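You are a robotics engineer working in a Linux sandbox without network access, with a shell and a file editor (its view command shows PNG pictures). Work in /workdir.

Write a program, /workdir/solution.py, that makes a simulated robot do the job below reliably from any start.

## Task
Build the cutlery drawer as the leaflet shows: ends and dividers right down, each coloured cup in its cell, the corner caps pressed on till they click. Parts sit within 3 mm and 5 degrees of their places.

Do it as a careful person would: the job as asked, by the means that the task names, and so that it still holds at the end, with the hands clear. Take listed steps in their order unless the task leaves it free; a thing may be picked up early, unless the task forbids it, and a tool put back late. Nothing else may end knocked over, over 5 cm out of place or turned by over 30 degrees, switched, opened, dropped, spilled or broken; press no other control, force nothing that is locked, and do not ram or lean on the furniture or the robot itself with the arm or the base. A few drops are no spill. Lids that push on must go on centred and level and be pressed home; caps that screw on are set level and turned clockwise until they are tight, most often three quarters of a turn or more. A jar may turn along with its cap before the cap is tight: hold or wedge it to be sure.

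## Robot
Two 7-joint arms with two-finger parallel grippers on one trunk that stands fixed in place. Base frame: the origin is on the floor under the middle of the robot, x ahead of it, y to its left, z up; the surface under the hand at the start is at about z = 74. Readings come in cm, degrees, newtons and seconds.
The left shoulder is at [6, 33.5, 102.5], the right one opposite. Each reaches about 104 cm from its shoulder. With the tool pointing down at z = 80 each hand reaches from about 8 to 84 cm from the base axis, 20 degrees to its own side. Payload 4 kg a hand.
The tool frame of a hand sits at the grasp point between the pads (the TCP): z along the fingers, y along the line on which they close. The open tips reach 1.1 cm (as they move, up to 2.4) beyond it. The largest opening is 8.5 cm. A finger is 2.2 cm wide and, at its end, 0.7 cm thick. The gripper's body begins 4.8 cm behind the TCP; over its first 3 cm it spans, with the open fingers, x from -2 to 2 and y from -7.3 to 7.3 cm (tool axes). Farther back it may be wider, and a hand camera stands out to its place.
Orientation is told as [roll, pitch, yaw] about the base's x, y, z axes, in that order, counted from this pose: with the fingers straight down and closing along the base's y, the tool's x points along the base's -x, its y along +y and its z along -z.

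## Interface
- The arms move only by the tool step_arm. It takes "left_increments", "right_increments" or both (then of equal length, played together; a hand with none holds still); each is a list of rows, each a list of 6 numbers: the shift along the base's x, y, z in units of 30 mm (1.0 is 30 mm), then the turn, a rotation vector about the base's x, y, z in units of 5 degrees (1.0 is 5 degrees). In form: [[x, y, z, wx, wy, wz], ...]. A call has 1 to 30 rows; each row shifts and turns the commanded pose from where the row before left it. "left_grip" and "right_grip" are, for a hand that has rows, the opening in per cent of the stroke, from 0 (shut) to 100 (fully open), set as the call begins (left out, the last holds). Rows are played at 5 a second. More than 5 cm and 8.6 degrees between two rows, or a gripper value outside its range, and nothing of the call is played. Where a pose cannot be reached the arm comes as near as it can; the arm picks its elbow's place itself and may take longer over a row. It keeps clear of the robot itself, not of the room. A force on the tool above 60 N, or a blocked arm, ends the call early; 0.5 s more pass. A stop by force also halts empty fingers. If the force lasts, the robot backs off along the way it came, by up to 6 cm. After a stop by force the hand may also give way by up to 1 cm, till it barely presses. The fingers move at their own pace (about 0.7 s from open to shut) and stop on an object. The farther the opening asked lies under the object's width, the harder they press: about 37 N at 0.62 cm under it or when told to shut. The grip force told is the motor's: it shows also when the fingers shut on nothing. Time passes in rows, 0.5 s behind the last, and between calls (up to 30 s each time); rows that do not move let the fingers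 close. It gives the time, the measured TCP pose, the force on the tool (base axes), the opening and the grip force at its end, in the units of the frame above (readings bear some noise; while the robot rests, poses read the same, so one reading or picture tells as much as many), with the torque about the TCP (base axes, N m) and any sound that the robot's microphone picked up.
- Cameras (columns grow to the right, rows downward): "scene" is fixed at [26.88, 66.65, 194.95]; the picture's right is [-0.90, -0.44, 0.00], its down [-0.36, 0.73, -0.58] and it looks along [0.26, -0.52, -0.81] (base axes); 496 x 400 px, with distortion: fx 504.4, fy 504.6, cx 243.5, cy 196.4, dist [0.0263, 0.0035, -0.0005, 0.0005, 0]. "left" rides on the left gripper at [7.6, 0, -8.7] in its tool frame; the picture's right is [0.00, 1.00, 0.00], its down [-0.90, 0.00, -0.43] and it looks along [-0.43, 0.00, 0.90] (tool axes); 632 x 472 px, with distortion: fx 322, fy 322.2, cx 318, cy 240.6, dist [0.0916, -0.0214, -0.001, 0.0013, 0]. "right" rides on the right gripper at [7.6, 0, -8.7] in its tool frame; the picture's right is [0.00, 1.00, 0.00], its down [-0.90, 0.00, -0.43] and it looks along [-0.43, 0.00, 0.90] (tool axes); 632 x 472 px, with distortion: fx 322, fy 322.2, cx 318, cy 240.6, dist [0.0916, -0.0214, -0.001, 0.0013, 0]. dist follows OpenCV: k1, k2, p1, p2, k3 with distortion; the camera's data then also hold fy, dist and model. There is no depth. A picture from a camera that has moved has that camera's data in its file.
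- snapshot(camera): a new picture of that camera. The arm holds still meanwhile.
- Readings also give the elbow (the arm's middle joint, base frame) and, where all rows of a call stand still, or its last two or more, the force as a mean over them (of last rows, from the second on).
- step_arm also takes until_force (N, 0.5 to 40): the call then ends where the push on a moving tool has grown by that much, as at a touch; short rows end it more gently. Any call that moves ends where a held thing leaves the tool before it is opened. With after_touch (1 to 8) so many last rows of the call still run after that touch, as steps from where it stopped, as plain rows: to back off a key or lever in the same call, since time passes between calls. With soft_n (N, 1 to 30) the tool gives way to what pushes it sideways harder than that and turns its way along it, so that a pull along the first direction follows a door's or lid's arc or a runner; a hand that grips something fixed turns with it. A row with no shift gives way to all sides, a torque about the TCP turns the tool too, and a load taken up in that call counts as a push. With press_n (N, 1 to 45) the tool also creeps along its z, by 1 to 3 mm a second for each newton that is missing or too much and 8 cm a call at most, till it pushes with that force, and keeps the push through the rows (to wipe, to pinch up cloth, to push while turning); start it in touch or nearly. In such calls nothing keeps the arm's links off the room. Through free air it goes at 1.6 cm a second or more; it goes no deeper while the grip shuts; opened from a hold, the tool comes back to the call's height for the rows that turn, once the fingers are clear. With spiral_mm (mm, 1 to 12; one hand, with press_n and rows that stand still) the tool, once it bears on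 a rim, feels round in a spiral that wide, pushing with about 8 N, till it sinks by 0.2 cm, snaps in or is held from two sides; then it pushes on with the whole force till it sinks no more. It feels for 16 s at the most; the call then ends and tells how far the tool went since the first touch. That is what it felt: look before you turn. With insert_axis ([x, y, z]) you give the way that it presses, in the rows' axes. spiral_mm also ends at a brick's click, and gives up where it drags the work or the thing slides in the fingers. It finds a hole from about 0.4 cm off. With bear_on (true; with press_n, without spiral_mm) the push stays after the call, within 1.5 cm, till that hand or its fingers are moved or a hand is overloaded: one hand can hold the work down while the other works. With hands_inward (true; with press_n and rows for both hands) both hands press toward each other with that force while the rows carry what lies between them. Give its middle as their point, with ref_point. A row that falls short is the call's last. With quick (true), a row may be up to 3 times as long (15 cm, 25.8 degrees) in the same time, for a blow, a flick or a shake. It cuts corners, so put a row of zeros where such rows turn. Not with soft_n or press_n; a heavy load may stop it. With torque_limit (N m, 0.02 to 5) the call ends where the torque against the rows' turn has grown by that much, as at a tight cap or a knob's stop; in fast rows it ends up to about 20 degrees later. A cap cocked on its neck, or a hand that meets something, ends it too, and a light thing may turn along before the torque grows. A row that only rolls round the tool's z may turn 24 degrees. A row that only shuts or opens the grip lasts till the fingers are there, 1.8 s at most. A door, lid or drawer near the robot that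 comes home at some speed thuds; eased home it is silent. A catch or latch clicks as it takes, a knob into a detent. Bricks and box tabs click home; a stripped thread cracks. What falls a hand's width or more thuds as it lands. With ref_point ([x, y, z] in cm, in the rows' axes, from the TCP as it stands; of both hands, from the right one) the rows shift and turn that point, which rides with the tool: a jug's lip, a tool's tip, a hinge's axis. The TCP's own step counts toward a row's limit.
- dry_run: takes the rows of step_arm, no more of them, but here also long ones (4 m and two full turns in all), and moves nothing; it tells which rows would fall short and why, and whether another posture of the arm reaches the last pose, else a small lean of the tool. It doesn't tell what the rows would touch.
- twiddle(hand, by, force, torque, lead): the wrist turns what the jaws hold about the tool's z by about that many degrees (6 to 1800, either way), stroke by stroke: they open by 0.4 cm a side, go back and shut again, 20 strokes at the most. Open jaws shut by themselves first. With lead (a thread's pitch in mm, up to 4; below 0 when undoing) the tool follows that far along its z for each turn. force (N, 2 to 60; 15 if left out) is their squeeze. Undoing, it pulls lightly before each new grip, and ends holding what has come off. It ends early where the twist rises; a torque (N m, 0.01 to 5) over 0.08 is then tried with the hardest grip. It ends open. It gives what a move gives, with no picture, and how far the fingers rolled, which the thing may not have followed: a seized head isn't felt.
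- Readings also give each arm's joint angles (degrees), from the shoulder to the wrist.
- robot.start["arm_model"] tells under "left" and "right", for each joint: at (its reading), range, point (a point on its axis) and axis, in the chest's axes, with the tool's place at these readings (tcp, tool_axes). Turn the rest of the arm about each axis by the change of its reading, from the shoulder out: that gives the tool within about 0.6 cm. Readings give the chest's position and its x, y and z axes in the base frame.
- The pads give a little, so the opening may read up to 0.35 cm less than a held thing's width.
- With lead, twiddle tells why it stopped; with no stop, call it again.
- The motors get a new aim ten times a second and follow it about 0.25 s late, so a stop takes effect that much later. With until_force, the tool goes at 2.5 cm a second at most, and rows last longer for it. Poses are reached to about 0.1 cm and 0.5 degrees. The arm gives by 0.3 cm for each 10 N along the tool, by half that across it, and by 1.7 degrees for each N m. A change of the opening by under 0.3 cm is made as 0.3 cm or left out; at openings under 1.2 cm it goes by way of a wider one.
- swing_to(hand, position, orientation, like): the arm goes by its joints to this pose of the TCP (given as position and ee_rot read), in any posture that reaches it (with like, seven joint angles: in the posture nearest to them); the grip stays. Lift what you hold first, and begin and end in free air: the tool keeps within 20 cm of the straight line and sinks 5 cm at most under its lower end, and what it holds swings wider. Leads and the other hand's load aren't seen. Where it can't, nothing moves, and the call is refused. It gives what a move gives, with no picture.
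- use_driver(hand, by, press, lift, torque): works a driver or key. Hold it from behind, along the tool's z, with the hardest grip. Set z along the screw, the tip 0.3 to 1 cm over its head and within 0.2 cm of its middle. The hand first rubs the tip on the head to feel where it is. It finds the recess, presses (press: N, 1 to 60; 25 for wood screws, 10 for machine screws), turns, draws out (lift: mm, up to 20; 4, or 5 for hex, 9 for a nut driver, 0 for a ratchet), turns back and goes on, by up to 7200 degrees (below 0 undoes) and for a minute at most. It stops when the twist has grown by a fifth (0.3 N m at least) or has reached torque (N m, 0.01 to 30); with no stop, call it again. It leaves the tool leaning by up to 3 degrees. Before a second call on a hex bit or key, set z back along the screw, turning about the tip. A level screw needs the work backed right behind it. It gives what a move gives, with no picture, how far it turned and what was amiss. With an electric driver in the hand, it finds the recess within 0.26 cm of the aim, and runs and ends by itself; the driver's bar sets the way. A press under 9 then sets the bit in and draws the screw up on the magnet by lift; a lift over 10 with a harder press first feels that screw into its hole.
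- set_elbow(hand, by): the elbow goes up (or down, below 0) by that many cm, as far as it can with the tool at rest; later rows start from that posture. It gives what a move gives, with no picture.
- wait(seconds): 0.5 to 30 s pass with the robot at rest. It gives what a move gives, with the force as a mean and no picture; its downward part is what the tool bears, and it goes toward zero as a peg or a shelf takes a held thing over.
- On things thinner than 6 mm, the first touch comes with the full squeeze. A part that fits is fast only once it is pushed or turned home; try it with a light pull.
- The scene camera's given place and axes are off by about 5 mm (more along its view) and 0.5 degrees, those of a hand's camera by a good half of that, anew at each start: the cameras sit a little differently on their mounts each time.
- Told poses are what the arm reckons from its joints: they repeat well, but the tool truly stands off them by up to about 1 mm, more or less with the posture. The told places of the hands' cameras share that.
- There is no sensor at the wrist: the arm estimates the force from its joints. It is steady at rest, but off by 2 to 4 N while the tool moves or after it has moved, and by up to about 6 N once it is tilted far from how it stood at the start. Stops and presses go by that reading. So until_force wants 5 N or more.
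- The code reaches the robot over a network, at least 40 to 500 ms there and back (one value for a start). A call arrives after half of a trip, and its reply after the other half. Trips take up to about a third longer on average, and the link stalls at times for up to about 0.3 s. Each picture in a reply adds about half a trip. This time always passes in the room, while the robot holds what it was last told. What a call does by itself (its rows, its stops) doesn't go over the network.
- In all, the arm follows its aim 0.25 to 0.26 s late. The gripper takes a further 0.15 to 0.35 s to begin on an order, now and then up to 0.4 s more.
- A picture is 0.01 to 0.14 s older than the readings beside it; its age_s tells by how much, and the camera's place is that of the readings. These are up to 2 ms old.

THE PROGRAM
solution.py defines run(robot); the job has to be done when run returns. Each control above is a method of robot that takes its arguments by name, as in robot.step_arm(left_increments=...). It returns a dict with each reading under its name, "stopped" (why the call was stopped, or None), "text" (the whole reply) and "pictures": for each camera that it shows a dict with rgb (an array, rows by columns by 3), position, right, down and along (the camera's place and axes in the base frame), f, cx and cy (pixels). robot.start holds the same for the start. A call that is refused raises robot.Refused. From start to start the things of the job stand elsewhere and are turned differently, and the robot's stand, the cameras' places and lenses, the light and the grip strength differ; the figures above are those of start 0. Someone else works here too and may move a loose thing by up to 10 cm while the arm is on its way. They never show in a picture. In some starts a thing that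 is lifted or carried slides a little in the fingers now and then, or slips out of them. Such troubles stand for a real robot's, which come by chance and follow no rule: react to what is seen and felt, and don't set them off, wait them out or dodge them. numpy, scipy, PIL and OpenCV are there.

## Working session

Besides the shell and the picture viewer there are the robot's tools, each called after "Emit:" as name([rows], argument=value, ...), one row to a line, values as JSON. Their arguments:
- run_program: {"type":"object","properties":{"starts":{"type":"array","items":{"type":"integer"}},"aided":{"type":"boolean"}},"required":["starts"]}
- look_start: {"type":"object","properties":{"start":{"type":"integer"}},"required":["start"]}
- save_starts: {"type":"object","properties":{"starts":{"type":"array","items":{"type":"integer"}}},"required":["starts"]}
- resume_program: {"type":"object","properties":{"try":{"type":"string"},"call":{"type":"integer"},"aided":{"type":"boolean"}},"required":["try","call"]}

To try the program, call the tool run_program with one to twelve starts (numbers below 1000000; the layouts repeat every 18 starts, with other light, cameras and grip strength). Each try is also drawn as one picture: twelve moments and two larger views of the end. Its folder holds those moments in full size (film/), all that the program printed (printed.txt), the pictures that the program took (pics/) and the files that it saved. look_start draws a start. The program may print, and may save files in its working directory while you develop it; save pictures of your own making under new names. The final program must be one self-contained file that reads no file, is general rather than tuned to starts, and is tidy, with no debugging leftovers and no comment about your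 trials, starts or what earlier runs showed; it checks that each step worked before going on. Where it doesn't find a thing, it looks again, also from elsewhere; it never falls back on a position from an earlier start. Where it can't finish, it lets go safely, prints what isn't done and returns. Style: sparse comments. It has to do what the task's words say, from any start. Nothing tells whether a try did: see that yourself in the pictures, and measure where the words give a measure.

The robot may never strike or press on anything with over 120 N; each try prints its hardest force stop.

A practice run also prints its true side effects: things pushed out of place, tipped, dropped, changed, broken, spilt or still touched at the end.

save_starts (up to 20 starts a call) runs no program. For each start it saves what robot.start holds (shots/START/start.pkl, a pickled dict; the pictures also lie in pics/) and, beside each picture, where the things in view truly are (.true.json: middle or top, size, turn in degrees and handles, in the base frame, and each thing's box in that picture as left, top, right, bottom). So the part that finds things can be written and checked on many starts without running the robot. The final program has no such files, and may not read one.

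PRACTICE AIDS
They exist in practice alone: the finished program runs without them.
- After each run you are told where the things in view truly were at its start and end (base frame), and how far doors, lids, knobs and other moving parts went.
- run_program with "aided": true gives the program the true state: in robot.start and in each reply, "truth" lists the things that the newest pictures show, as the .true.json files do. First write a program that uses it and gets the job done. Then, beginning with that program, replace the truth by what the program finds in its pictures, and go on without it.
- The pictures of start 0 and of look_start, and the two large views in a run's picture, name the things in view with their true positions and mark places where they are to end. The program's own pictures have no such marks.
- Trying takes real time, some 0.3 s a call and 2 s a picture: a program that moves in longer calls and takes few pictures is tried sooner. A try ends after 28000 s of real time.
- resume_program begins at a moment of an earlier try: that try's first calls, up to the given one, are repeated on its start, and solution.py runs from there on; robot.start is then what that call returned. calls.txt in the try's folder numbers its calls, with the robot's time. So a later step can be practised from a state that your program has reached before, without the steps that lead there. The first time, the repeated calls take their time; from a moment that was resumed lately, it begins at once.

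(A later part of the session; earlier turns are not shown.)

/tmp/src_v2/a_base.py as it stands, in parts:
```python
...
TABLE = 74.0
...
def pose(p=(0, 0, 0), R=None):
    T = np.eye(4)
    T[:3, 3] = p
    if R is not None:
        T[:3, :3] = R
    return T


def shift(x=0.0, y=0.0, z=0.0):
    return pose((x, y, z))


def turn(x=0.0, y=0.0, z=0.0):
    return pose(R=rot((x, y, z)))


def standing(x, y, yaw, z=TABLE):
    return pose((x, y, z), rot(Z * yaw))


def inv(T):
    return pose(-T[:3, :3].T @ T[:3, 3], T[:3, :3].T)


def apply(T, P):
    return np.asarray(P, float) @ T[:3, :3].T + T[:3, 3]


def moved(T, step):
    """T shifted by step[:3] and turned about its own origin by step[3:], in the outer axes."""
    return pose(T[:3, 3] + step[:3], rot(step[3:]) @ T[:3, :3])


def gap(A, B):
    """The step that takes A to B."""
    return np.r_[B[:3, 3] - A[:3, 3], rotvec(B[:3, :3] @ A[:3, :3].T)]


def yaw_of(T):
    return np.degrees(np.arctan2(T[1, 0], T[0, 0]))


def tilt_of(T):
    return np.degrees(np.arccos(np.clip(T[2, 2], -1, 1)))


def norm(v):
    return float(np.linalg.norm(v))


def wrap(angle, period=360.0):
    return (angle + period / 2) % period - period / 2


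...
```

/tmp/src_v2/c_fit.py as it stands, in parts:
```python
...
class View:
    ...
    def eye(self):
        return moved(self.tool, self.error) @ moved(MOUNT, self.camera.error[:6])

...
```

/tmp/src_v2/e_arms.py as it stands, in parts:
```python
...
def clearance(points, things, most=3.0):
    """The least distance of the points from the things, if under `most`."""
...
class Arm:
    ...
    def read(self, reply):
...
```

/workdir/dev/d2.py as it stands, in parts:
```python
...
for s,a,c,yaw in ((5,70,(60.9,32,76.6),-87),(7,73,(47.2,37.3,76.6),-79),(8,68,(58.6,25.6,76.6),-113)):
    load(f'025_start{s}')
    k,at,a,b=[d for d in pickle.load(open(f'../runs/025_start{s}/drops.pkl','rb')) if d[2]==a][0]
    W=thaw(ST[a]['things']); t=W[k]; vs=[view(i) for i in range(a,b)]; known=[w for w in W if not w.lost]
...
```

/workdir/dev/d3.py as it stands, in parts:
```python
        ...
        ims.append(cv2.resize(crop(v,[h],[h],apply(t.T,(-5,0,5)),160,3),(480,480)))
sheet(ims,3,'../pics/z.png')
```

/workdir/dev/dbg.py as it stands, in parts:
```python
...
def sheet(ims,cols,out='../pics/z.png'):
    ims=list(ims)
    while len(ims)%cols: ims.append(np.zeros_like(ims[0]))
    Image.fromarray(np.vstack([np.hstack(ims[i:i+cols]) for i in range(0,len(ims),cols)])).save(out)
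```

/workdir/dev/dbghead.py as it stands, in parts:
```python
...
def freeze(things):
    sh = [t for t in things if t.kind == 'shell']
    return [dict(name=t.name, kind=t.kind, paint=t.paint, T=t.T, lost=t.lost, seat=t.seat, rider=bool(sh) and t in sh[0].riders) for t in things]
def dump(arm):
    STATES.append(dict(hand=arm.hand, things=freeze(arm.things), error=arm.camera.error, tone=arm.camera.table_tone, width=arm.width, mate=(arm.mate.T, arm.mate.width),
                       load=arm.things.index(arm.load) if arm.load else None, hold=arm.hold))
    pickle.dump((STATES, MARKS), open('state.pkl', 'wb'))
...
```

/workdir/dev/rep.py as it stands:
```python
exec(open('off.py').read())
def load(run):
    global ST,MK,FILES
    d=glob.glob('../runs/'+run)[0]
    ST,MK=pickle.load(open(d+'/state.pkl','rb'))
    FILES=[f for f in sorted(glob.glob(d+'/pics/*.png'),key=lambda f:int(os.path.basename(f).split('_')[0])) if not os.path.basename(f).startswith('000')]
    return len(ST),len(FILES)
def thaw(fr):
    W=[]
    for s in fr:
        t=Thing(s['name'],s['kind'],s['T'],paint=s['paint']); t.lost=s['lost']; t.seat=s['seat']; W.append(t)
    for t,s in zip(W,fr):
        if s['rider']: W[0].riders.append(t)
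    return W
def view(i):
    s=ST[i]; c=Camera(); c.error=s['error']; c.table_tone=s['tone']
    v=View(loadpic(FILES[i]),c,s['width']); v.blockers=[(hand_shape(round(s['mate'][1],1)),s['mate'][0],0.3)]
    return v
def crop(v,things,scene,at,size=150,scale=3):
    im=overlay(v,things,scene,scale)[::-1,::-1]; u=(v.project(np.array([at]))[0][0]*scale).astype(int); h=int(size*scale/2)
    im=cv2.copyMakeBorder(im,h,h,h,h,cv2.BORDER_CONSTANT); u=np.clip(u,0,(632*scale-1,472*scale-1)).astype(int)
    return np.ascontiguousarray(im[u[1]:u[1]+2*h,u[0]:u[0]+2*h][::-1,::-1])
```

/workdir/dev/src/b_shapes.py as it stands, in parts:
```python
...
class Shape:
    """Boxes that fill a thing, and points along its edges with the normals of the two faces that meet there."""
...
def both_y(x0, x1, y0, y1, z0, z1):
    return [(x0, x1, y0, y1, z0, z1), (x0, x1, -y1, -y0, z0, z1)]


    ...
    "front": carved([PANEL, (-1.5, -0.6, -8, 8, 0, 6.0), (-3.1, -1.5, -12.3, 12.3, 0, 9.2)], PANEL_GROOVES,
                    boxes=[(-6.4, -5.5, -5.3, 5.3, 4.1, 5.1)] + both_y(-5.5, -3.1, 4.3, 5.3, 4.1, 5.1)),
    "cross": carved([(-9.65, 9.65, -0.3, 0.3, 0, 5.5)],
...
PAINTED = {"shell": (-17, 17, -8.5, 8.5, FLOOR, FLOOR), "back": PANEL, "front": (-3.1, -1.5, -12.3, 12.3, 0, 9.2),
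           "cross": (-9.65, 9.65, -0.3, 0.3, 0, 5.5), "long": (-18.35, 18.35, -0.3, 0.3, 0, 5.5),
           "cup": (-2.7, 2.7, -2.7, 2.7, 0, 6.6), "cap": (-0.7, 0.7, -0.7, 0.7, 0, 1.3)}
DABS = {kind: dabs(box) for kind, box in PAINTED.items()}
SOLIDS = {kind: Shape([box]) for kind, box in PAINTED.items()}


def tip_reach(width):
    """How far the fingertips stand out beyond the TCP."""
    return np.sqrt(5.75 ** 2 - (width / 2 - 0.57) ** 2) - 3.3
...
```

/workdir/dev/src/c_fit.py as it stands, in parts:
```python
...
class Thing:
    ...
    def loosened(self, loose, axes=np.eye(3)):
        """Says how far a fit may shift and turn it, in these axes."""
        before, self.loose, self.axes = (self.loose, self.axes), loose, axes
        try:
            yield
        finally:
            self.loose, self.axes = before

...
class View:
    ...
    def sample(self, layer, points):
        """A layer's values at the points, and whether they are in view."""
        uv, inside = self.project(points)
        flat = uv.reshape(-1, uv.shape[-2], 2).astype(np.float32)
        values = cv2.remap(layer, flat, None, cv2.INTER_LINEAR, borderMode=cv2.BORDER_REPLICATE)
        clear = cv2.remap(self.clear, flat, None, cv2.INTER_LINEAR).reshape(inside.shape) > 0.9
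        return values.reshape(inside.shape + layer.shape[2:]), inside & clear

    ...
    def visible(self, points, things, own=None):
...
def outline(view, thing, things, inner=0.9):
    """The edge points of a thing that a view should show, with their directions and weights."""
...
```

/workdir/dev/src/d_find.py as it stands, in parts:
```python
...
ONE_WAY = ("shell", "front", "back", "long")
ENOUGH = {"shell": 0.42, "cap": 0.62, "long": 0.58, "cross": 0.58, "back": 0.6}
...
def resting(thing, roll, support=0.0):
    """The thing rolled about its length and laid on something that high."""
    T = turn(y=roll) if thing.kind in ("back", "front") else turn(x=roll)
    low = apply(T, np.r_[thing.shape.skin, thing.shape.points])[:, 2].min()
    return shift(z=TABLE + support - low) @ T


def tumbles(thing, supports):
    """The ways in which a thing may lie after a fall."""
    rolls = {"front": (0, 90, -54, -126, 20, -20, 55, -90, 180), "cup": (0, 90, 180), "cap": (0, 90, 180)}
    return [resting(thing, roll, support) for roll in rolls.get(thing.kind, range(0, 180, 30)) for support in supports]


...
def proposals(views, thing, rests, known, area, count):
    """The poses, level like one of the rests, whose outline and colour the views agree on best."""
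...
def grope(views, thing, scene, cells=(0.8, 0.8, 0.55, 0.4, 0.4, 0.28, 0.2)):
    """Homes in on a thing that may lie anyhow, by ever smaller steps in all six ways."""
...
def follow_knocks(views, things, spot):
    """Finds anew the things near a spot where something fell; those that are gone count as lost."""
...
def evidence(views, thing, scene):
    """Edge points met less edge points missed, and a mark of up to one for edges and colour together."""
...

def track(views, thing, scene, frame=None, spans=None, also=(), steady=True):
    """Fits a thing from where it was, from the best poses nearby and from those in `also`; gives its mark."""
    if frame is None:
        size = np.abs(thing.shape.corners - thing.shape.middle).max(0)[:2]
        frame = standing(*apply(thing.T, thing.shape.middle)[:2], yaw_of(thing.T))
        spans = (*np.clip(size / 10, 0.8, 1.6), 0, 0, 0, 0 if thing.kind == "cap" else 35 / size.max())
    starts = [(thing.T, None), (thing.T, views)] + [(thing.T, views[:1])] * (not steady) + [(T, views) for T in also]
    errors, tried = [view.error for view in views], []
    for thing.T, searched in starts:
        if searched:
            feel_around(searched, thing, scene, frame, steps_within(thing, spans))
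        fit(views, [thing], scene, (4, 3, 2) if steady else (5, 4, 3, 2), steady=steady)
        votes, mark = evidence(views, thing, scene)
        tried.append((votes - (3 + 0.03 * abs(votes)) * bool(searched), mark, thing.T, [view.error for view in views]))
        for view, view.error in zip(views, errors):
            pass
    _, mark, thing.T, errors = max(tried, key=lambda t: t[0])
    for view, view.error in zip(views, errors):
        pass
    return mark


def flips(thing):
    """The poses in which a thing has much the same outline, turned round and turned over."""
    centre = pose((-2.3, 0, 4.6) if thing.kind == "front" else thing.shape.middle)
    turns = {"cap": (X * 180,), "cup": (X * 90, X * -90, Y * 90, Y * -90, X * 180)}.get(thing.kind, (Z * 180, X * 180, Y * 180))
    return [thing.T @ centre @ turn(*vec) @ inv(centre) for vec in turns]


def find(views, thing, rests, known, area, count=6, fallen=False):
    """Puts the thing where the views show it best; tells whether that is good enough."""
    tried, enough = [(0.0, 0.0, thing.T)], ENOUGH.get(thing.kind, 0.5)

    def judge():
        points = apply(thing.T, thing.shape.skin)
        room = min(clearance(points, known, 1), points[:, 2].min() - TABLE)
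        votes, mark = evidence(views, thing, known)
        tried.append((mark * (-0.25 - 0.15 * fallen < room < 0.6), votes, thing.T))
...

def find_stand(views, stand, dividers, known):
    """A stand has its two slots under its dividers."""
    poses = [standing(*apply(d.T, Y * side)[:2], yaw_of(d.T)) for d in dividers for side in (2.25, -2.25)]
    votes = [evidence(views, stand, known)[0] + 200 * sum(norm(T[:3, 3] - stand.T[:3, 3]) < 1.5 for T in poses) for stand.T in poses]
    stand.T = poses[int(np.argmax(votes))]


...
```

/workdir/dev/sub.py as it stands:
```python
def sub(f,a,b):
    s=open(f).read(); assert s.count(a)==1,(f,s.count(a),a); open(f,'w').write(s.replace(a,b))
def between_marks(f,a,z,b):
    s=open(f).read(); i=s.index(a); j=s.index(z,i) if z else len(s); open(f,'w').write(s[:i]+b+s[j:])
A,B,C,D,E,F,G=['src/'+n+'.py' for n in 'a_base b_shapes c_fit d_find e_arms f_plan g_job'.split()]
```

View /workdir/pics/z.png

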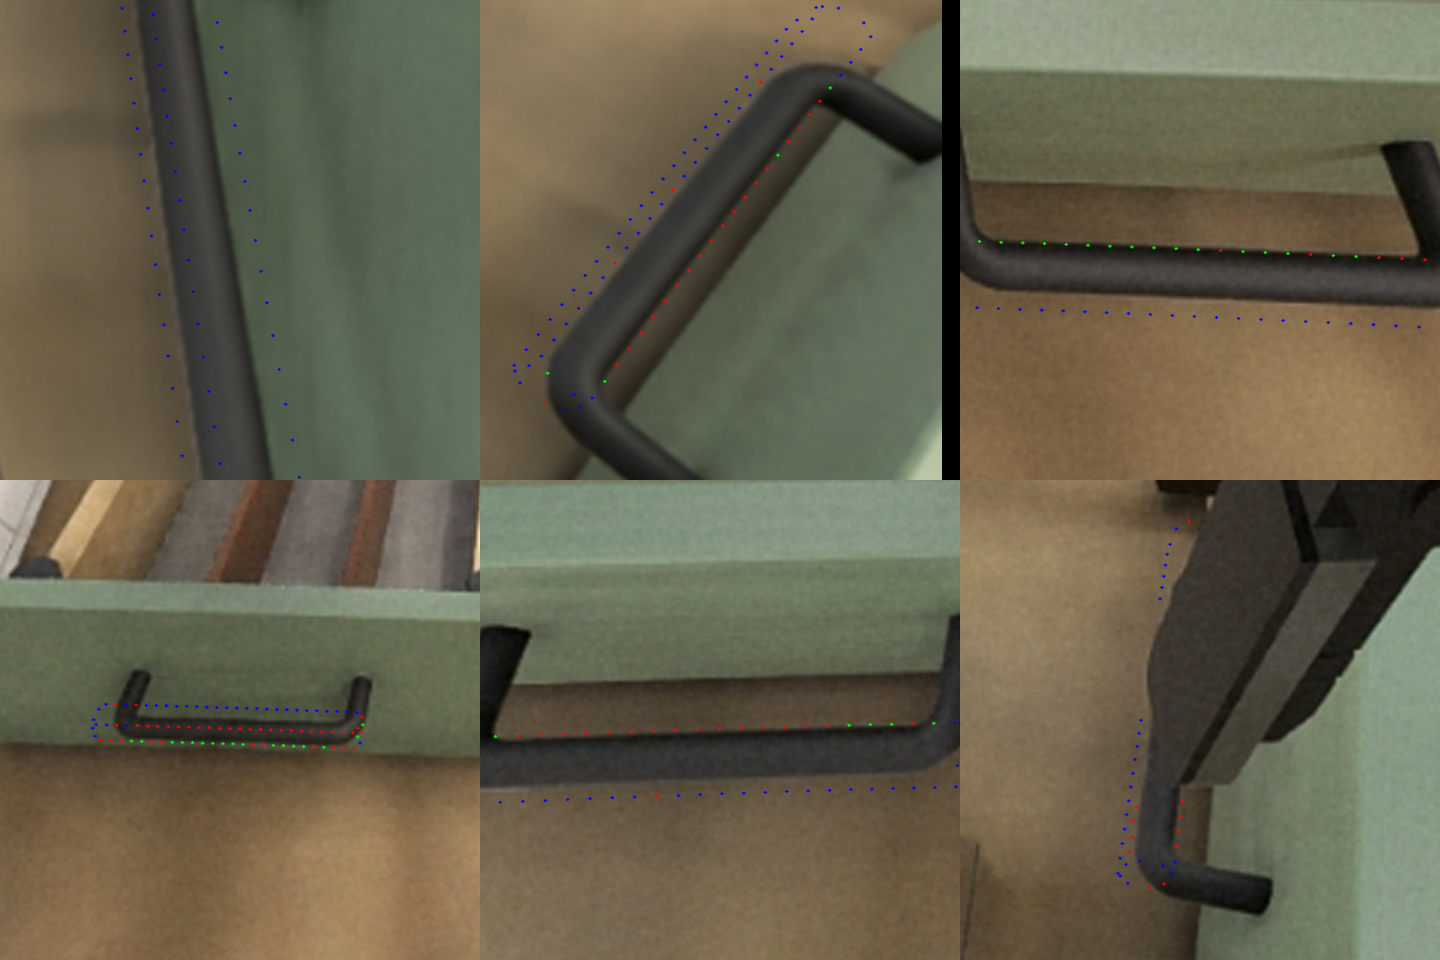

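View /workdir/pics/z1.png

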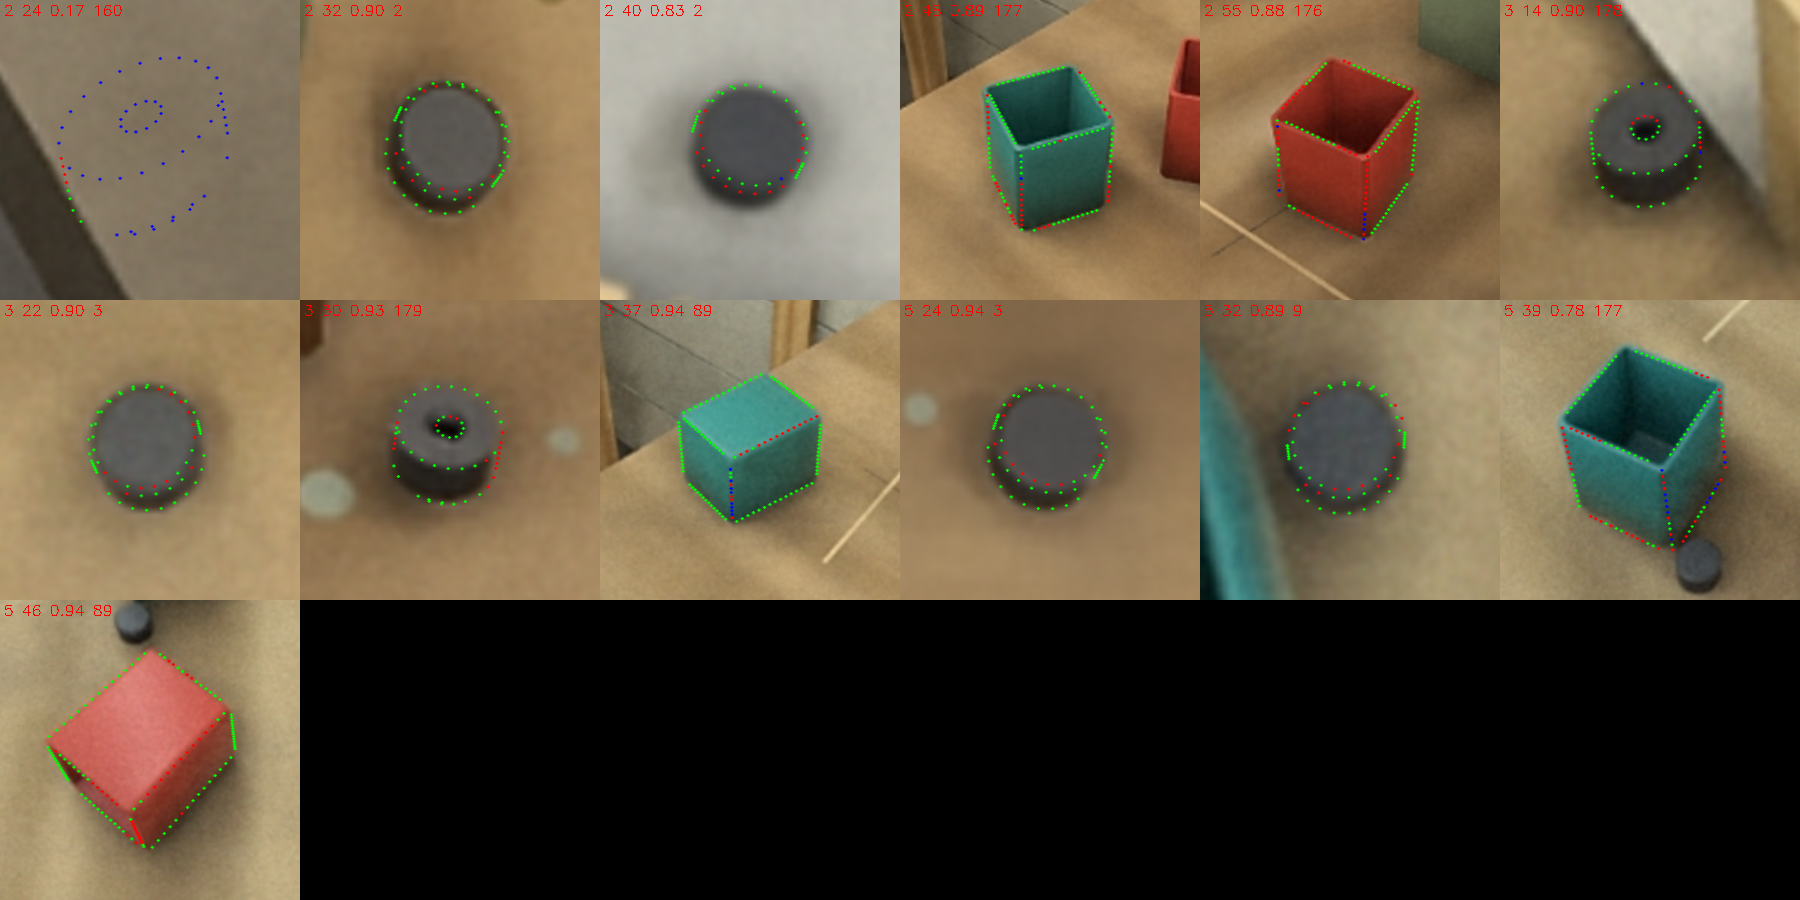

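View /workdir/pics/z2.png

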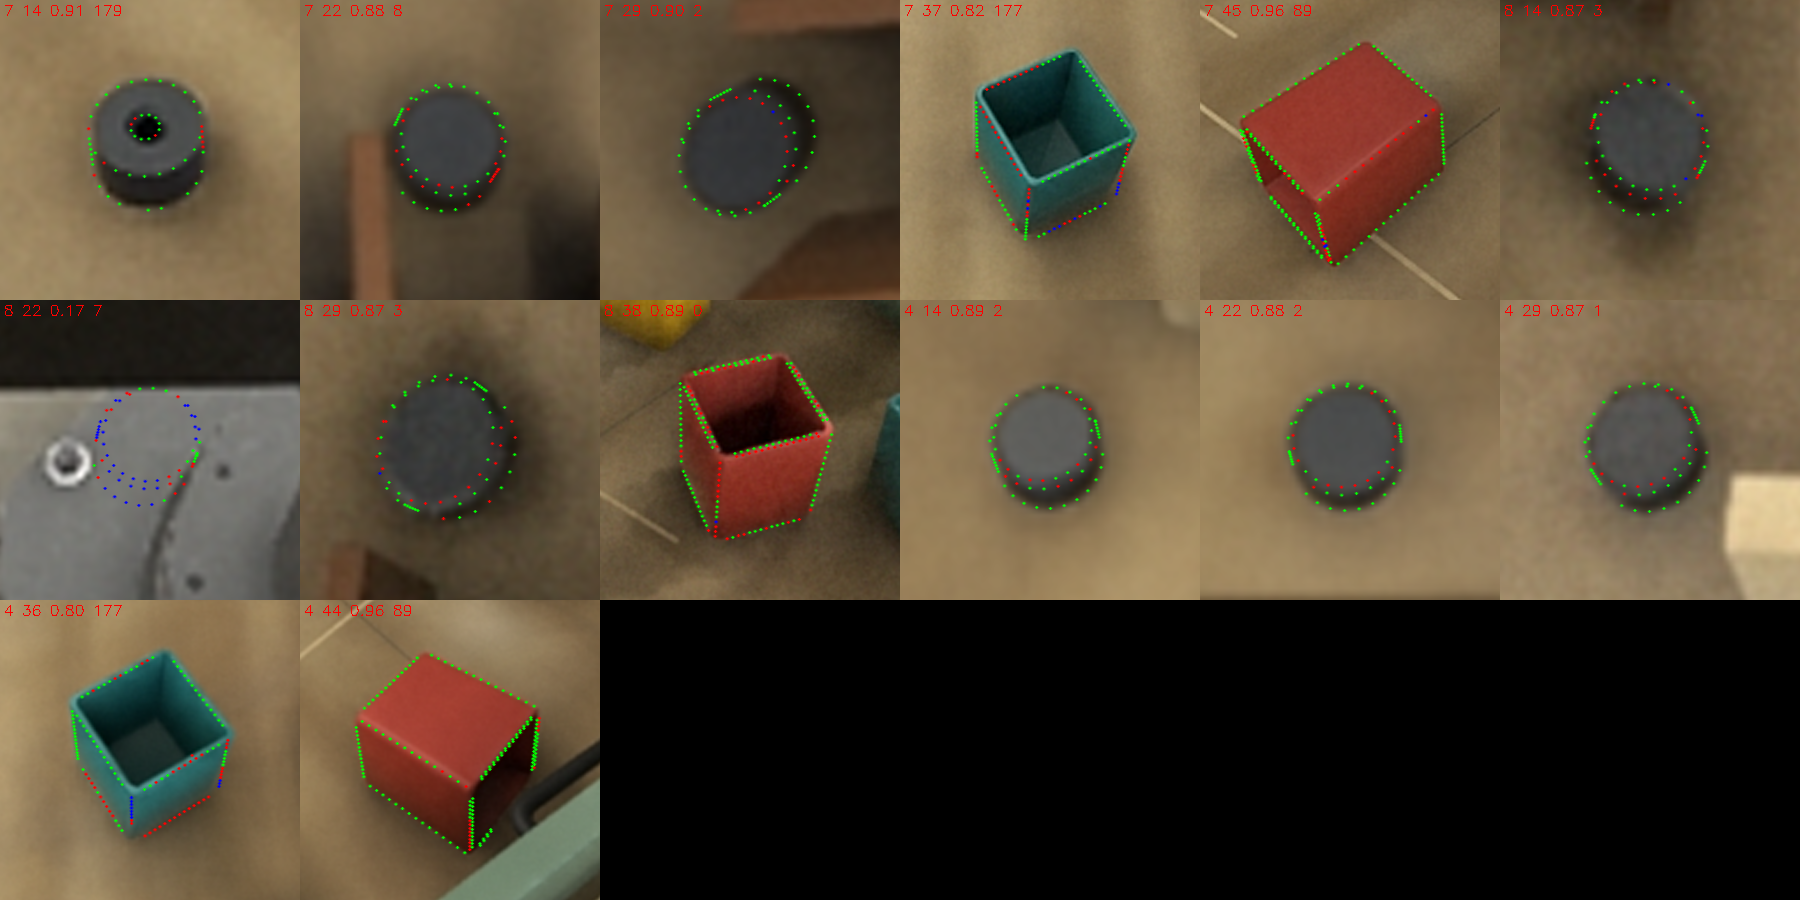

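```bash
cd /workdir/dev; cat > /tmp/e.py <<'E'
exec(open('sub.py').read())
sub(B,"boxes=[(-6.4, -5.5, -5.3, 5.3, 4.1, 5.1)] + both_y(-5.5, -3.1, 4.3, 5.3, 4.1, 5.1)),","boxes=[(-6.33, -5.6, -5, 5, 5.35, 6.05)] + both_y(-5.6, -3.1, 4.4, 5.2, 5.35, 6.05)),")
sub(B,'''SOLIDS = {kind: Shape([box]) for kind, box in PAINTED.items()}
''','''SOLIDS = {kind: Shape([box]) for kind, box in PAINTED.items()}
SQUARE = np.array([(x, y, 0) for x in (-1, -0.4, 0.4, 1) for y in (-1, -0.4, 0.4, 1) if abs(x) != abs(y)])
# points on the rim of a thing's opening, and points within it
MOUTHS = {"cup": (SQUARE * 2.67 + Z * 6.65, SQUARE * 1.8 + Z * 6.65), "cap": (SQUARE * 0.65 - Z * 0.05, SQUARE * 0.06 - Z * 0.05)}
''')
sub(D,"(0, 90, -54, -126, 20, -20, 55, -90, 180)","(0, 90, -58, -135, 20, -20, 55, -90, 180)")
sub(D,'''    errors, tried = [view.error for view in views], []
    for thing.T, searched in starts:
        if searched:
''','''    errors, tried = [view.error for view in views], []
    for thing.T, searched in starts:
        set_errors(views, errors)
        if searched:
''')
sub(D,'''        for view, view.error in zip(views, errors):
            pass
    _, mark, thing.T, errors = max(tried, key=lambda t: t[0])
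    for view, view.error in zip(views, errors):
        pass
    return mark
''','''    _, mark, thing.T, errors = max(tried, key=lambda t: t[0])
    set_errors(views, errors)
    return mark
''')
sub(D,'''def track(views''','''def set_errors(views, errors):
    for view, error in zip(views, errors):
        view.error = error


def track(views''')
between_marks(D,"def find(views, thing","def find_stand",'''def gaping(views, thing, scene):
    """From -1 to 1: whether it is dark where the thing's opening should be."""
    rim, within = (apply(thing.T, points) for points in MOUTHS[thing.kind])
    outward = (within[0] - apply(thing.T, thing.shape.middle)) @ thing.T[:3, 2] * thing.T[:3, 2]
    seeing = [v for v in views if len(v.visible(within, scene)) > 5
              and (v.eye[:3, 3] - within[0]) @ outward > 0.3 * norm(outward) * norm(v.eye[:3, 3] - within[0])]
    shades = [np.median(v.sample(v.tones, rim)[0][:, 2] - v.sample(v.tones, within)[0][:, 2]) for v in seeing]
    if DEBUG: print("      shades", np.array(shades))  # dbg
    return np.clip(np.mean(shades or [0.15]) / 0.15 - 1, -1, 1)


def laid_level(thing):
    """A cap's pose, lying truly on the table if it nearly does."""
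    centre, lean = pose(thing.shape.middle), wrap(tilt_of(thing.T), 90)
    axis = np.cross(Z, thing.T[:3, 2])
    T = moved(thing.T @ centre, np.r_[0, 0, 0, -axis / max(norm(axis), 1e-9) * lean * (abs(lean) < 16)]) @ inv(centre)
    above = apply(T, thing.shape.points)[:, 2].min() - TABLE
    return shift(z=-above * (above < 0.3)) @ T


def find(views, thing, rests, known, area, count=6, fallen=False):
    """Puts the thing where the views show it best; tells whether that is good enough."""
    tried, enough = [(0.0, thing.T)], ENOUGH.get(thing.kind, 0.5)

    def judge():
        points = apply(thing.T, thing.shape.skin)
        room = min(clearance(points, known, 1), points[:, 2].min() - TABLE)
        mark = evidence(views, thing, known)[1] * (-0.25 - 0.2 * fallen < room < 0.6)
        tried.append((mark * (1 + 0.15 * (gaping(views, thing, known) if fallen and thing.kind in MOUTHS else 0)), thing.T))
        if DEBUG: print("     ", apply(thing.T, thing.shape.middle), np.round([yaw_of(thing.T), tilt_of(thing.T), mark, room, tried[-1][0]], 2))  # dbg
        return mark

    for thing.T in proposals(views, thing, rests, known, area, count):
        seeing = sorted(views, key=lambda v: -len(outline(v, thing, known)[0]))[:6]
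        if fallen:
            grope(seeing, thing, known)
        else:
            track(seeing, thing, known, also=flips(thing)[:1] * (thing.kind in ONE_WAY))
        if judge() > (0.85 if fallen else enough + 0.1):
            break
    mark, thing.T = max(tried, key=lambda t: t[0])
    if fallen and mark:
        seeing = sorted(views, key=lambda v: -len(outline(v, thing, known)[0]))[:6]
        for thing.T in [thing.T] + flips(thing):
            grope(seeing, thing, known, (0.4, 0.28, 0.2))
            judge()
        mark, thing.T = max(tried, key=lambda t: t[0])
        if thing.kind == "cap":
            thing.T = laid_level(thing)
    thing.score = mark  # dbg
    thing.lost = mark < enough
    return not thing.lost


''')
E
python3 /tmp/e.py
cat > d1.py <<'E'
exec(open('rep.py').read())
DEBUG=len(sys.argv)>3
ims=[]
for s in eval(sys.argv[1]):
    load(f'025_start{s}'); done={}
    for k,at,a,b in pickle.load(open(f'../runs/025_start{s}/drops.pkl','rb')):
        W=thaw(ST[a]['things']); t=W[k]
        if t.kind not in sys.argv[2].split(',') and sys.argv[2]!='all': continue
        for j,T in done.items(): W[j].T=T; W[j].lost=False
        vs=[view(i) for i in range(a,b)]; known=[w for w in W if not w.lost]; t0=time.time()
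        B=[w.T for w in known]; follow_knocks(vs,known,apply(standing(*at[:2,3],yaw_of(at)),t.shape.skin[::9])); print([(w.name,w.lost,gap(b,w.T).round(1)) for w,b in zip(known,B) if w.T is not b or w.lost] or '',end=''); known=[w for w in known if not w.lost]
        ok=find(vs,t,tumbles(t,(0,1.5) if t.kind in('long','cross','back') else (0,)),known,at[:2,3,None]+(-22,22),12,True)
        if ok: done[k]=t.T
        print(s,a,t.name,ok,round(t.score,2),apply(t.T,t.shape.middle).round(1),round(yaw_of(t.T)),round(tilt_of(t.T)),'t',round(time.time()-t0,1),flush=True)
        c=apply(t.T,t.shape.middle); v=max(vs,key=lambda v:len(outline(v,t,known)[0])); sz={'cap':50,'cup':130,'long':380}.get(t.kind,260)
        im=cv2.resize(crop(v,[t],known+[t],c,sz,200/sz),(200,200)); cv2.putText(im,f'{s} {a} {t.score:.2f} {tilt_of(t.T):.0f}',(3,15),0,0.5,(255,0,0),1); ims.append(im)
        if ok: pickle.dump((freeze(W),k),open(f'/tmp/fell_{s}_{a}.pkl','wb'))
sheet(ims,min(8,len(ims)),'../pics/z'+os.environ.get('Z','')+'.png')
E
(Z=1 python3 d1.py "[2,3,5]" all > /tmp/a1 2>&1 & Z=2 python3 d1.py "[7,8,4]" all > /tmp/a2 2>&1; wait); cat /tmp/a1 /tmp/a2 | cut -c1-200
```

```text
2 24 corner cap False 0.16 [18.1 16.  75.1] 12 32 t 6.2
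2 32 corner cap True 0.9 [39.1 21.3 74.6] -1 0 t 1.5
2 40 corner cap True 0.83 [ 52.6 -19.7  75.3] 0 0 t 5.4
2 48 teal cup True 0.93 [45.8 42.8 77.2] 67 0 t 4.0
2 55 red cup True 0.96 [60.1 34.8 77.1] 106 0 t 7.9
2 62 cross divider True 0.84 [ 62.  -44.8  77.2] 8 9 t 14.9
2 69 long divider True 0.79 [ 39.5 -11.6  77.2] -91 1 t 19.8
2 77 back True 0.94 [ 64.2 -35.1  77.3] -81 180 t 9.8
3 14 corner cap True 1.04 [59.8 10.4 74.7] -8 180 t 1.3
3 22 corner cap True 0.9 [36.5 25.8 74.6] -1 0 t 1.1
3 30 corner cap True 1.07 [ 50.  -49.2  74.7] -23 180 t 1.3
3 37 teal cup True 0.94 [55.5 47.4 76.6] 81 89 t 3.4
5 24 corner cap True 0.94 [ 42.6 -48.7  74.6] 6 0 t 1.2
5 32 corner cap True 0.89 [38.4 34.6 74.6] 8 0 t 1.1
[('corner cap', np.False_, array([-0.3, -0.4, -0.1,  2.6, -6.3,  2.7]))]5 39 teal cup True 0.93 [39.6 39.2 77. ] 16 2 t 11.1
[('corner cap', np.False_, array([-0.3, -0.4, -0. ,  1.3, -4. , 13.7]))]5 46 red cup True 1.08 [39.9 25.7 76.6] 140 89 t 3.5
5 53 cross divider True 0.91 [ 60.  -30.5  76.8] 9 0 t 6.4
5 60 long divider True 0.95 [ 35.2 -10.3  77.2] -87 8 t 14.2
5 70 front True 0.92 [60.9 31.9 76.5] -87 58 t 15.5
7 14 corner cap True 1.05 [32.6 16.6 74.7] 1 180 t 1.7
7 22 corner cap True 0.88 [ 38.  -26.6  74.6] 0 0 t 1.2
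7 29 corner cap True 0.62 [ 31.3 -21.8  75. ] 79 24 t 6.4
[('front', np.False_, array([ 0.1, -0.2, -0.1, -0.1, -0. , -0. ]))]7 37 teal cup True 0.96 [39.9 52.4 76.9] 116 1 t 17.7
7 45 red cup True 1.04 [58.2 49.3 76.7] -1 91 t 4.3
[('cross divider', np.False_, array([ 0. ,  0.2, -0. ,  7.9,  1.1,  0.7]))]7 52 cross divider True 0.81 [ 65.3 -34.4  76.2] 12 90 t 15.1
[('corner cap', np.False_, array([ -0.4,  -0.4,  -0.2, -35. ,  18.8, -11.6]))]7 59 long divider True 0.94 [38.5 -7.2 77.2] -86 7 t 11.1
[('cross divider', np.False_, array([-0. , -0.3,  0. , -0.2, -0. , -2.3])), ('cross divider', np.False_, array([ 0. ,  0.2, -0. ,  7.9,  1.2,  0.7]))]7 66 back True 0.91 [ 63.6 -28.2  74.5] 142 90 t 7
7 73 front True 0.95 [47.2 37.2 76.5] -80 58 t 12.4
8 14 corner cap True 0.87 [34.3 15.  74.6] 68 0 t 1.2
8 22 corner cap False 0.2 [ 21.  -21.   74.6] 153 0 t 3.9
8 29 corner cap True 0.72 [46.9 13.1 75.1] 59 29 t 4.4
8 38 red cup True 1.02 [48.4 39.8 77.3] 152 0 t 4.3
8 46 cross divider True 0.94 [ 58.4 -38.1  77.2] 173 8 t 5.9
[('corner cap', np.True_, array([  0.2,   0.2,  -0.3, -10.5, -26.9, -12.2]))]8 53 long divider True 0.9 [45.1 -6.4 76.7] -92 21 t 21.5
8 61 back True 0.95 [ 54.8 -30.1  75.1] -92 96 t 7.9
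8 68 front True 0.93 [58.6 25.7 76.6] -113 58 t 15.7
4 14 corner cap True 0.89 [47.9  8.8 74.6] 3 0 t 1.6
4 22 corner cap True 0.88 [33.6  4.5 74.6] 0 0 t 1.3
4 29 corner cap True 0.87 [ 49.7 -39.5  74.6] 3 0 t 1.3
4 36 teal cup True 0.91 [44.  24.7 77. ] 121 1 t 16.4
[('teal cup', np.False_, array([-0.1, -0. , -0.2, -0.7, -0.6, -0.6]))]4 44 red cup True 0.95 [57.2 22.7 76.7] 9 89 t 5.0
4 51 cross divider True 0.93 [ 57.8 -50.6  77.2] 14 0 t 8.3
4 59 long divider True 0.94 [ 40.3 -17.2  78. ] -90 8 t 13.6
4 67 back True 0.92 [ 61.8 -42.7  77.3] -92 0 t 15.3
[('teal cup', np.False_, array([-0.1,  0.1,  0. , -0.6, -0.7,  0.7])), ('red cup', np.True_, array([ -0.3,   2. ,  -0.2,  -1.1,  -3.1, -16.9]))]4 74 front True 0.63 [61.  24.6 76.8] 83 53 t 26.9
```

View /workdir/pics/z2.png

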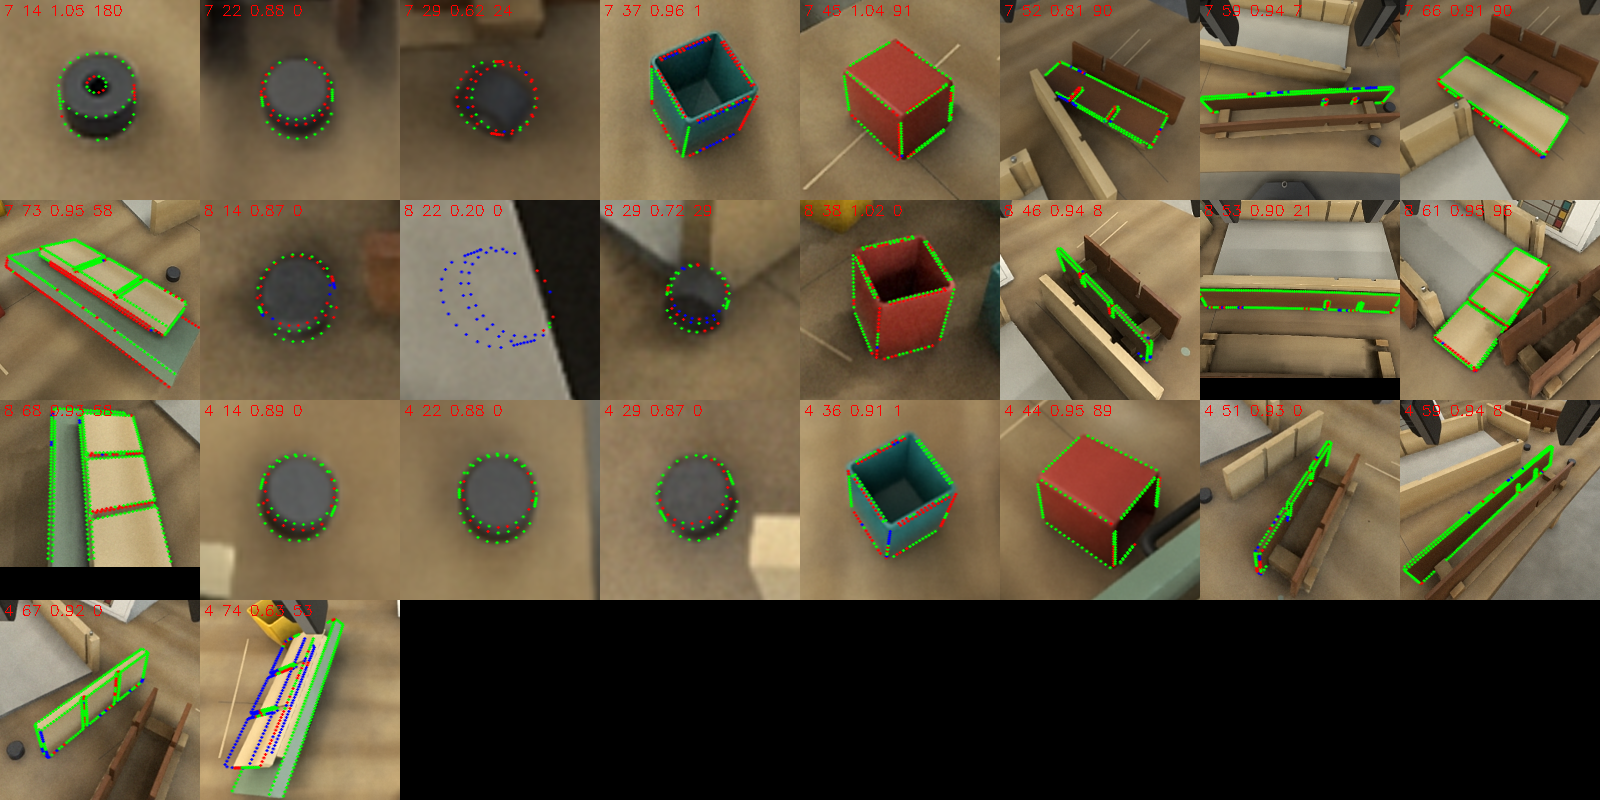

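```bash
cd /workdir/dev; cat > d2.py <<'E'
exec(open('rep.py').read())
DEBUG=True
ims=[]
for s,a in ((7,29),(8,29)):
    load(f'025_start{s}')
    k,at,a,b=[d for d in pickle.load(open(f'../runs/025_start{s}/drops.pkl','rb')) if d[2]==a][0]
    W=thaw(pickle.load(open(f'/tmp/fell_{s}_{a}.pkl','rb'))[0]); t=W[k]; vs=[view(i) for i in range(a,b)]; known=[w for w in W if not w.lost and w is not t]
    c=apply(t.T,t.shape.middle)
    find(vs,t,tumbles(t,(0,)),known,at[:2,3,None]+(-22,22),12,True)
    for v in (vs+vs)[:7]: ims.append(cv2.resize(crop(v,[t],known+[t],c,50,4),(200,200)))
sheet(ims,7,'../pics/z.png')
E
python3 d2.py
```

```text
   peaks corner cap [0.624 0.56  0.448 0.432 0.431 0.431 0.428 0.427 0.423 0.422 0.422 0.421]
      shades []
      [ 31.345 -21.847  74.67 ] [78.89 24.12  0.62 -0.28  0.62]
      shades [-0.18  -0.373 -0.234 -0.196 -0.262 -0.199]
      [ 31.273 -21.805  74.704] [-18.99 164.74   0.53  -0.14   0.45]
      shades []
      [ 17.277 -38.596  74.237] [-179.68   84.2     0.     -0.75    0.  ]
      shades []
      [ 17.045 -26.563  73.435] [43.63 21.42  0.   -1.48  0.  ]
      shades []
      [ 19.519 -22.394  74.709] [119.19   3.78   0.13   0.03   0.13]
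      shades [ 0.003 -0.002  0.043 -0.012]
      [ 17.345 -39.77   74.288] [ 16.24 134.03   0.    -0.8    0.  ]
      shades []
      [ 17.256 -35.621  73.996] [81.28 70.56  0.   -1.07  0.  ]
      shades []
      [ 17.321 -30.609  74.165] [-19.36  57.85   0.    -0.95   0.  ]
      shades []
      [ 15.175 -10.322  74.084] [31.82 39.67  0.   -0.97  0.  ]
      shades []
      [ 15.214 -13.905  74.239] [-14.81  46.21   0.    -0.86   0.  ]
      shades []
      [ 22.759 -16.61   75.479] [-9.08 26.94  0.13  0.5   0.13]
      shades []
      [ 19.613 -20.106  75.147] [ 7.03 26.17  0.12  0.18  0.12]
      shades []
      [ 31.349 -21.823  74.733] [80.62 22.69  0.61 -0.2   0.61]
      shades [-0.17  -0.356 -0.24  -0.211 -0.254 -0.199]
      [ 31.265 -21.792  74.717] [ 67.18 164.32   0.52  -0.13   0.44]
   peaks corner cap [0.508 0.456 0.403 0.401 0.367 0.362 0.351 0.335 0.33  0.323 0.323 0.319]
      shades []
      [46.934 13.144 74.81 ] [58.89 28.77  0.72 -0.24  0.72]
      shades [-0.265 -0.184 -0.176 -0.291 -0.198  0.137]
      [46.997 13.404 74.271] [ 74.48 163.92   0.    -0.59   0.  ]
      shades []
      [52.75  11.798 74.405] [ -8.23 109.51   0.    -0.67   0.  ]
      shades [ 0.328 -0.05   0.012  0.236 -0.097  0.028]
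      [36.867 11.108 75.128] [ -6.78 152.2    0.    -0.51   0.  ]
      shades [-0.035  0.176]
      [62.622 12.926 74.567] [-30.41 145.37   0.    -0.47   0.  ]
      shades []
      [57.49  11.023 74.905] [-92.35  88.43   0.    -0.4    0.  ]
      shades []
      [39.444  9.385 75.284] [ 48.44 106.61   0.    -0.25   0.  ]
      shades []
      [24.876 20.66  74.202] [ 2.45 57.63  0.   -0.92  0.  ]
      shades []
      [24.864 23.466 73.974] [63.25 35.74  0.   -1.07  0.  ]
      shades [ 0.006 -0.052  0.042  0.008  0.05 ]
      [24.915 22.691 74.105] [ 69.68 144.66   0.    -0.94   0.  ]
      shades [-0.029 -0.001 -0.032]
      [24.923 20.611 74.123] [ -6.67 117.3    0.    -0.97   0.  ]
      shades []
      [36.513  9.39  75.05 ] [ 0.   90.    0.   -0.73  0.  ]
      shades []
      [47.14  12.936 74.471] [46.64 40.16  0.   -0.59  0.  ]
      shades [-0.273 -0.129 -0.342 -0.278 -0.174 -0.02 ]
      [46.967 13.091 74.752] [ 59.5  150.13   0.66  -0.29   0.56]
```

View /workdir/pics/z.png

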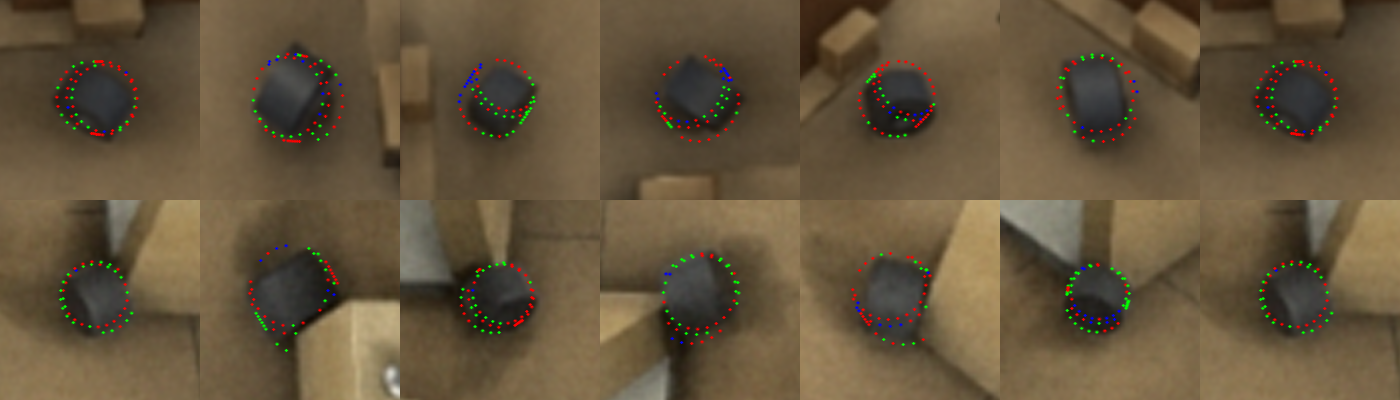

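```bash
cd /workdir/dev; cat > /tmp/e.py <<'E'
exec(open('sub.py').read())
between_marks(D,"def laid_level","def find(views",'''def cap_rests(thing):
    """The ways in which a cap may lie where it is: upright, upside down or on its side."""
    centre = apply(thing.T, thing.shape.middle)
    support = max(0.0, centre[2] - TABLE - 0.85)
    rests = [resting(thing, roll, support * (support > 0.45)) for roll in (0, 180, 90)]
    rests += [turn(z=yaw) @ rests[2] for yaw in range(30, 360, 30)]
    return [shift(*(centre - apply(T, thing.shape.middle))[:2]) @ T for T in rests]


''')
sub(D,'''        for thing.T in [thing.T] + flips(thing):
            grope(seeing, thing, known, (0.4, 0.28, 0.2))
            judge()
        mark, thing.T = max(tried, key=lambda t: t[0])
        if thing.kind == "cap":
            thing.T = laid_level(thing)
''','''        del tried[1:]
        for thing.T in cap_rests(thing) if thing.kind == "cap" else [thing.T] + flips(thing):
            if thing.kind == "cap":
                with thing.loosened((1, 1, 0.1, 0.05, 0.05, 20)):
                    track(seeing, thing, known, pose(apply(thing.T, thing.shape.middle)), (0.4, 0.4, 0, 0, 0, 15))
            else:
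                grope(seeing, thing, known, (0.55, 0.4, 0.28, 0.2))
            judge()
        mark, thing.T = max(tried, key=lambda t: t[0])
''')
sub(D,'''    turns = {"cap": (X * 180,), "cup": (X * 90, X * -90, Y * 90, Y * -90, X * 180)}.get(thing.kind, (Z * 180, X * 180, Y * 180))''',
'''    turns = (X * 90, X * -90, Y * 90, Y * -90, X * 180) if thing.kind == "cup" else (Z * 180, X * 180, Y * 180)''')
E
python3 /tmp/e.py
(Z=1 python3 d1.py "[7,8,2,3]" cap > /tmp/a1 2>&1 & Z=2 python3 d1.py "[4]" cup,front d > /tmp/a2 2>&1; wait); cat /tmp/a1; tail -22 /tmp/a2 | cut -c1-200
```

```text
7 14 corner cap True 1.04 [32.6 16.6 74.7] -12 180 t 3.8
7 22 corner cap True 0.89 [ 38.  -26.6  74.6] -17 0 t 3.0
7 29 corner cap True 0.79 [ 31.3 -21.7  75. ] -128 90 t 8.4
8 14 corner cap True 0.86 [34.3 15.  74.6] -5 0 t 3.6
8 22 corner cap False 0.22 [ 21.  -21.1  75. ] 89 90 t 6.2
8 29 corner cap True 0.86 [46.9 13.2 75. ] -152 90 t 7.3
2 24 corner cap False 0.22 [17.9 16.3 75. ] -91 90 t 7.2
2 32 corner cap True 0.89 [39.1 21.3 74.7] -11 0 t 3.5
2 40 corner cap True 0.85 [ 52.6 -19.7  75.3] 2 0 t 7.0
3 14 corner cap True 1.04 [59.8 10.4 74.7] 7 180 t 3.7
3 22 corner cap True 0.88 [36.5 25.8 74.6] -6 0 t 3.6
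3 30 corner cap True 1.07 [ 50.  -49.2  74.6] -4 180 t 3.4
      [57.911 22.058 76.794] [-82.23  90.38   0.55  -0.02   0.54]
      shades [0.125]
      [57.239 22.588 76.684] [ 8.77 91.63  0.86 -0.14  0.84]
4 44 red cup True 0.96 [57.2 22.7 76.7] 9 89 t 4.9
[('teal cup', np.False_, array([-0.1,  0.1,  0. , -0.5, -0.5,  0.2])), ('red cup', np.True_, array([ -0.3,   2. ,  -0.2,  -1.1,  -3.1, -16.9]))]   peaks front [0.459 0.452 0.398 0.382 0.372 0.367 0.36
      [61.003 24.606 76.848] [83.36 52.99  0.63 -0.14  0.63]
      [61.02  24.601 76.814] [ 83.35 127.13   0.    -0.84   0.  ]
      [61.005 24.61  76.849] [83.36 53.06  0.63 -0.13  0.63]
      [61.003 24.606 76.849] [83.36 52.99  0.63 -0.14  0.63]
      [59.833 22.979 78.353] [-96.84   8.42   0.    -0.72   0.  ]
      [61.001 24.589 76.849] [83.36 52.75  0.63 -0.15  0.63]
      [61.094 25.281 77.76 ] [-96.7   53.07   0.    -1.79   0.  ]
      [60.795 22.853 75.711] [82.68 26.59  0.   -2.79  0.  ]
      [59.38  20.215 75.991] [-96.84  61.87   0.    -0.71   0.  ]
      [61.004 24.61  76.848] [83.37 53.06  0.63 -0.14  0.63]
      [59.59  21.261 76.394] [-96.82  41.81   0.    -1.19   0.  ]
      [59.514 22.523 78.924] [-97.8  166.07   0.    -1.24   0.  ]
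      [61.003 24.606 76.848] [83.36 53.    0.63 -0.14  0.63]
      [61.094 25.281 77.76 ] [-96.7   53.07   0.    -1.79   0.  ]
      [61.02  24.601 76.813] [ 83.35 127.13   0.    -0.84   0.  ]
      [61.093 25.289 77.757] [-96.7  126.87   0.47  -0.29   0.47]
4 74 front True 0.63 [61.  24.6 76.8] 83 53 t 24.0
```

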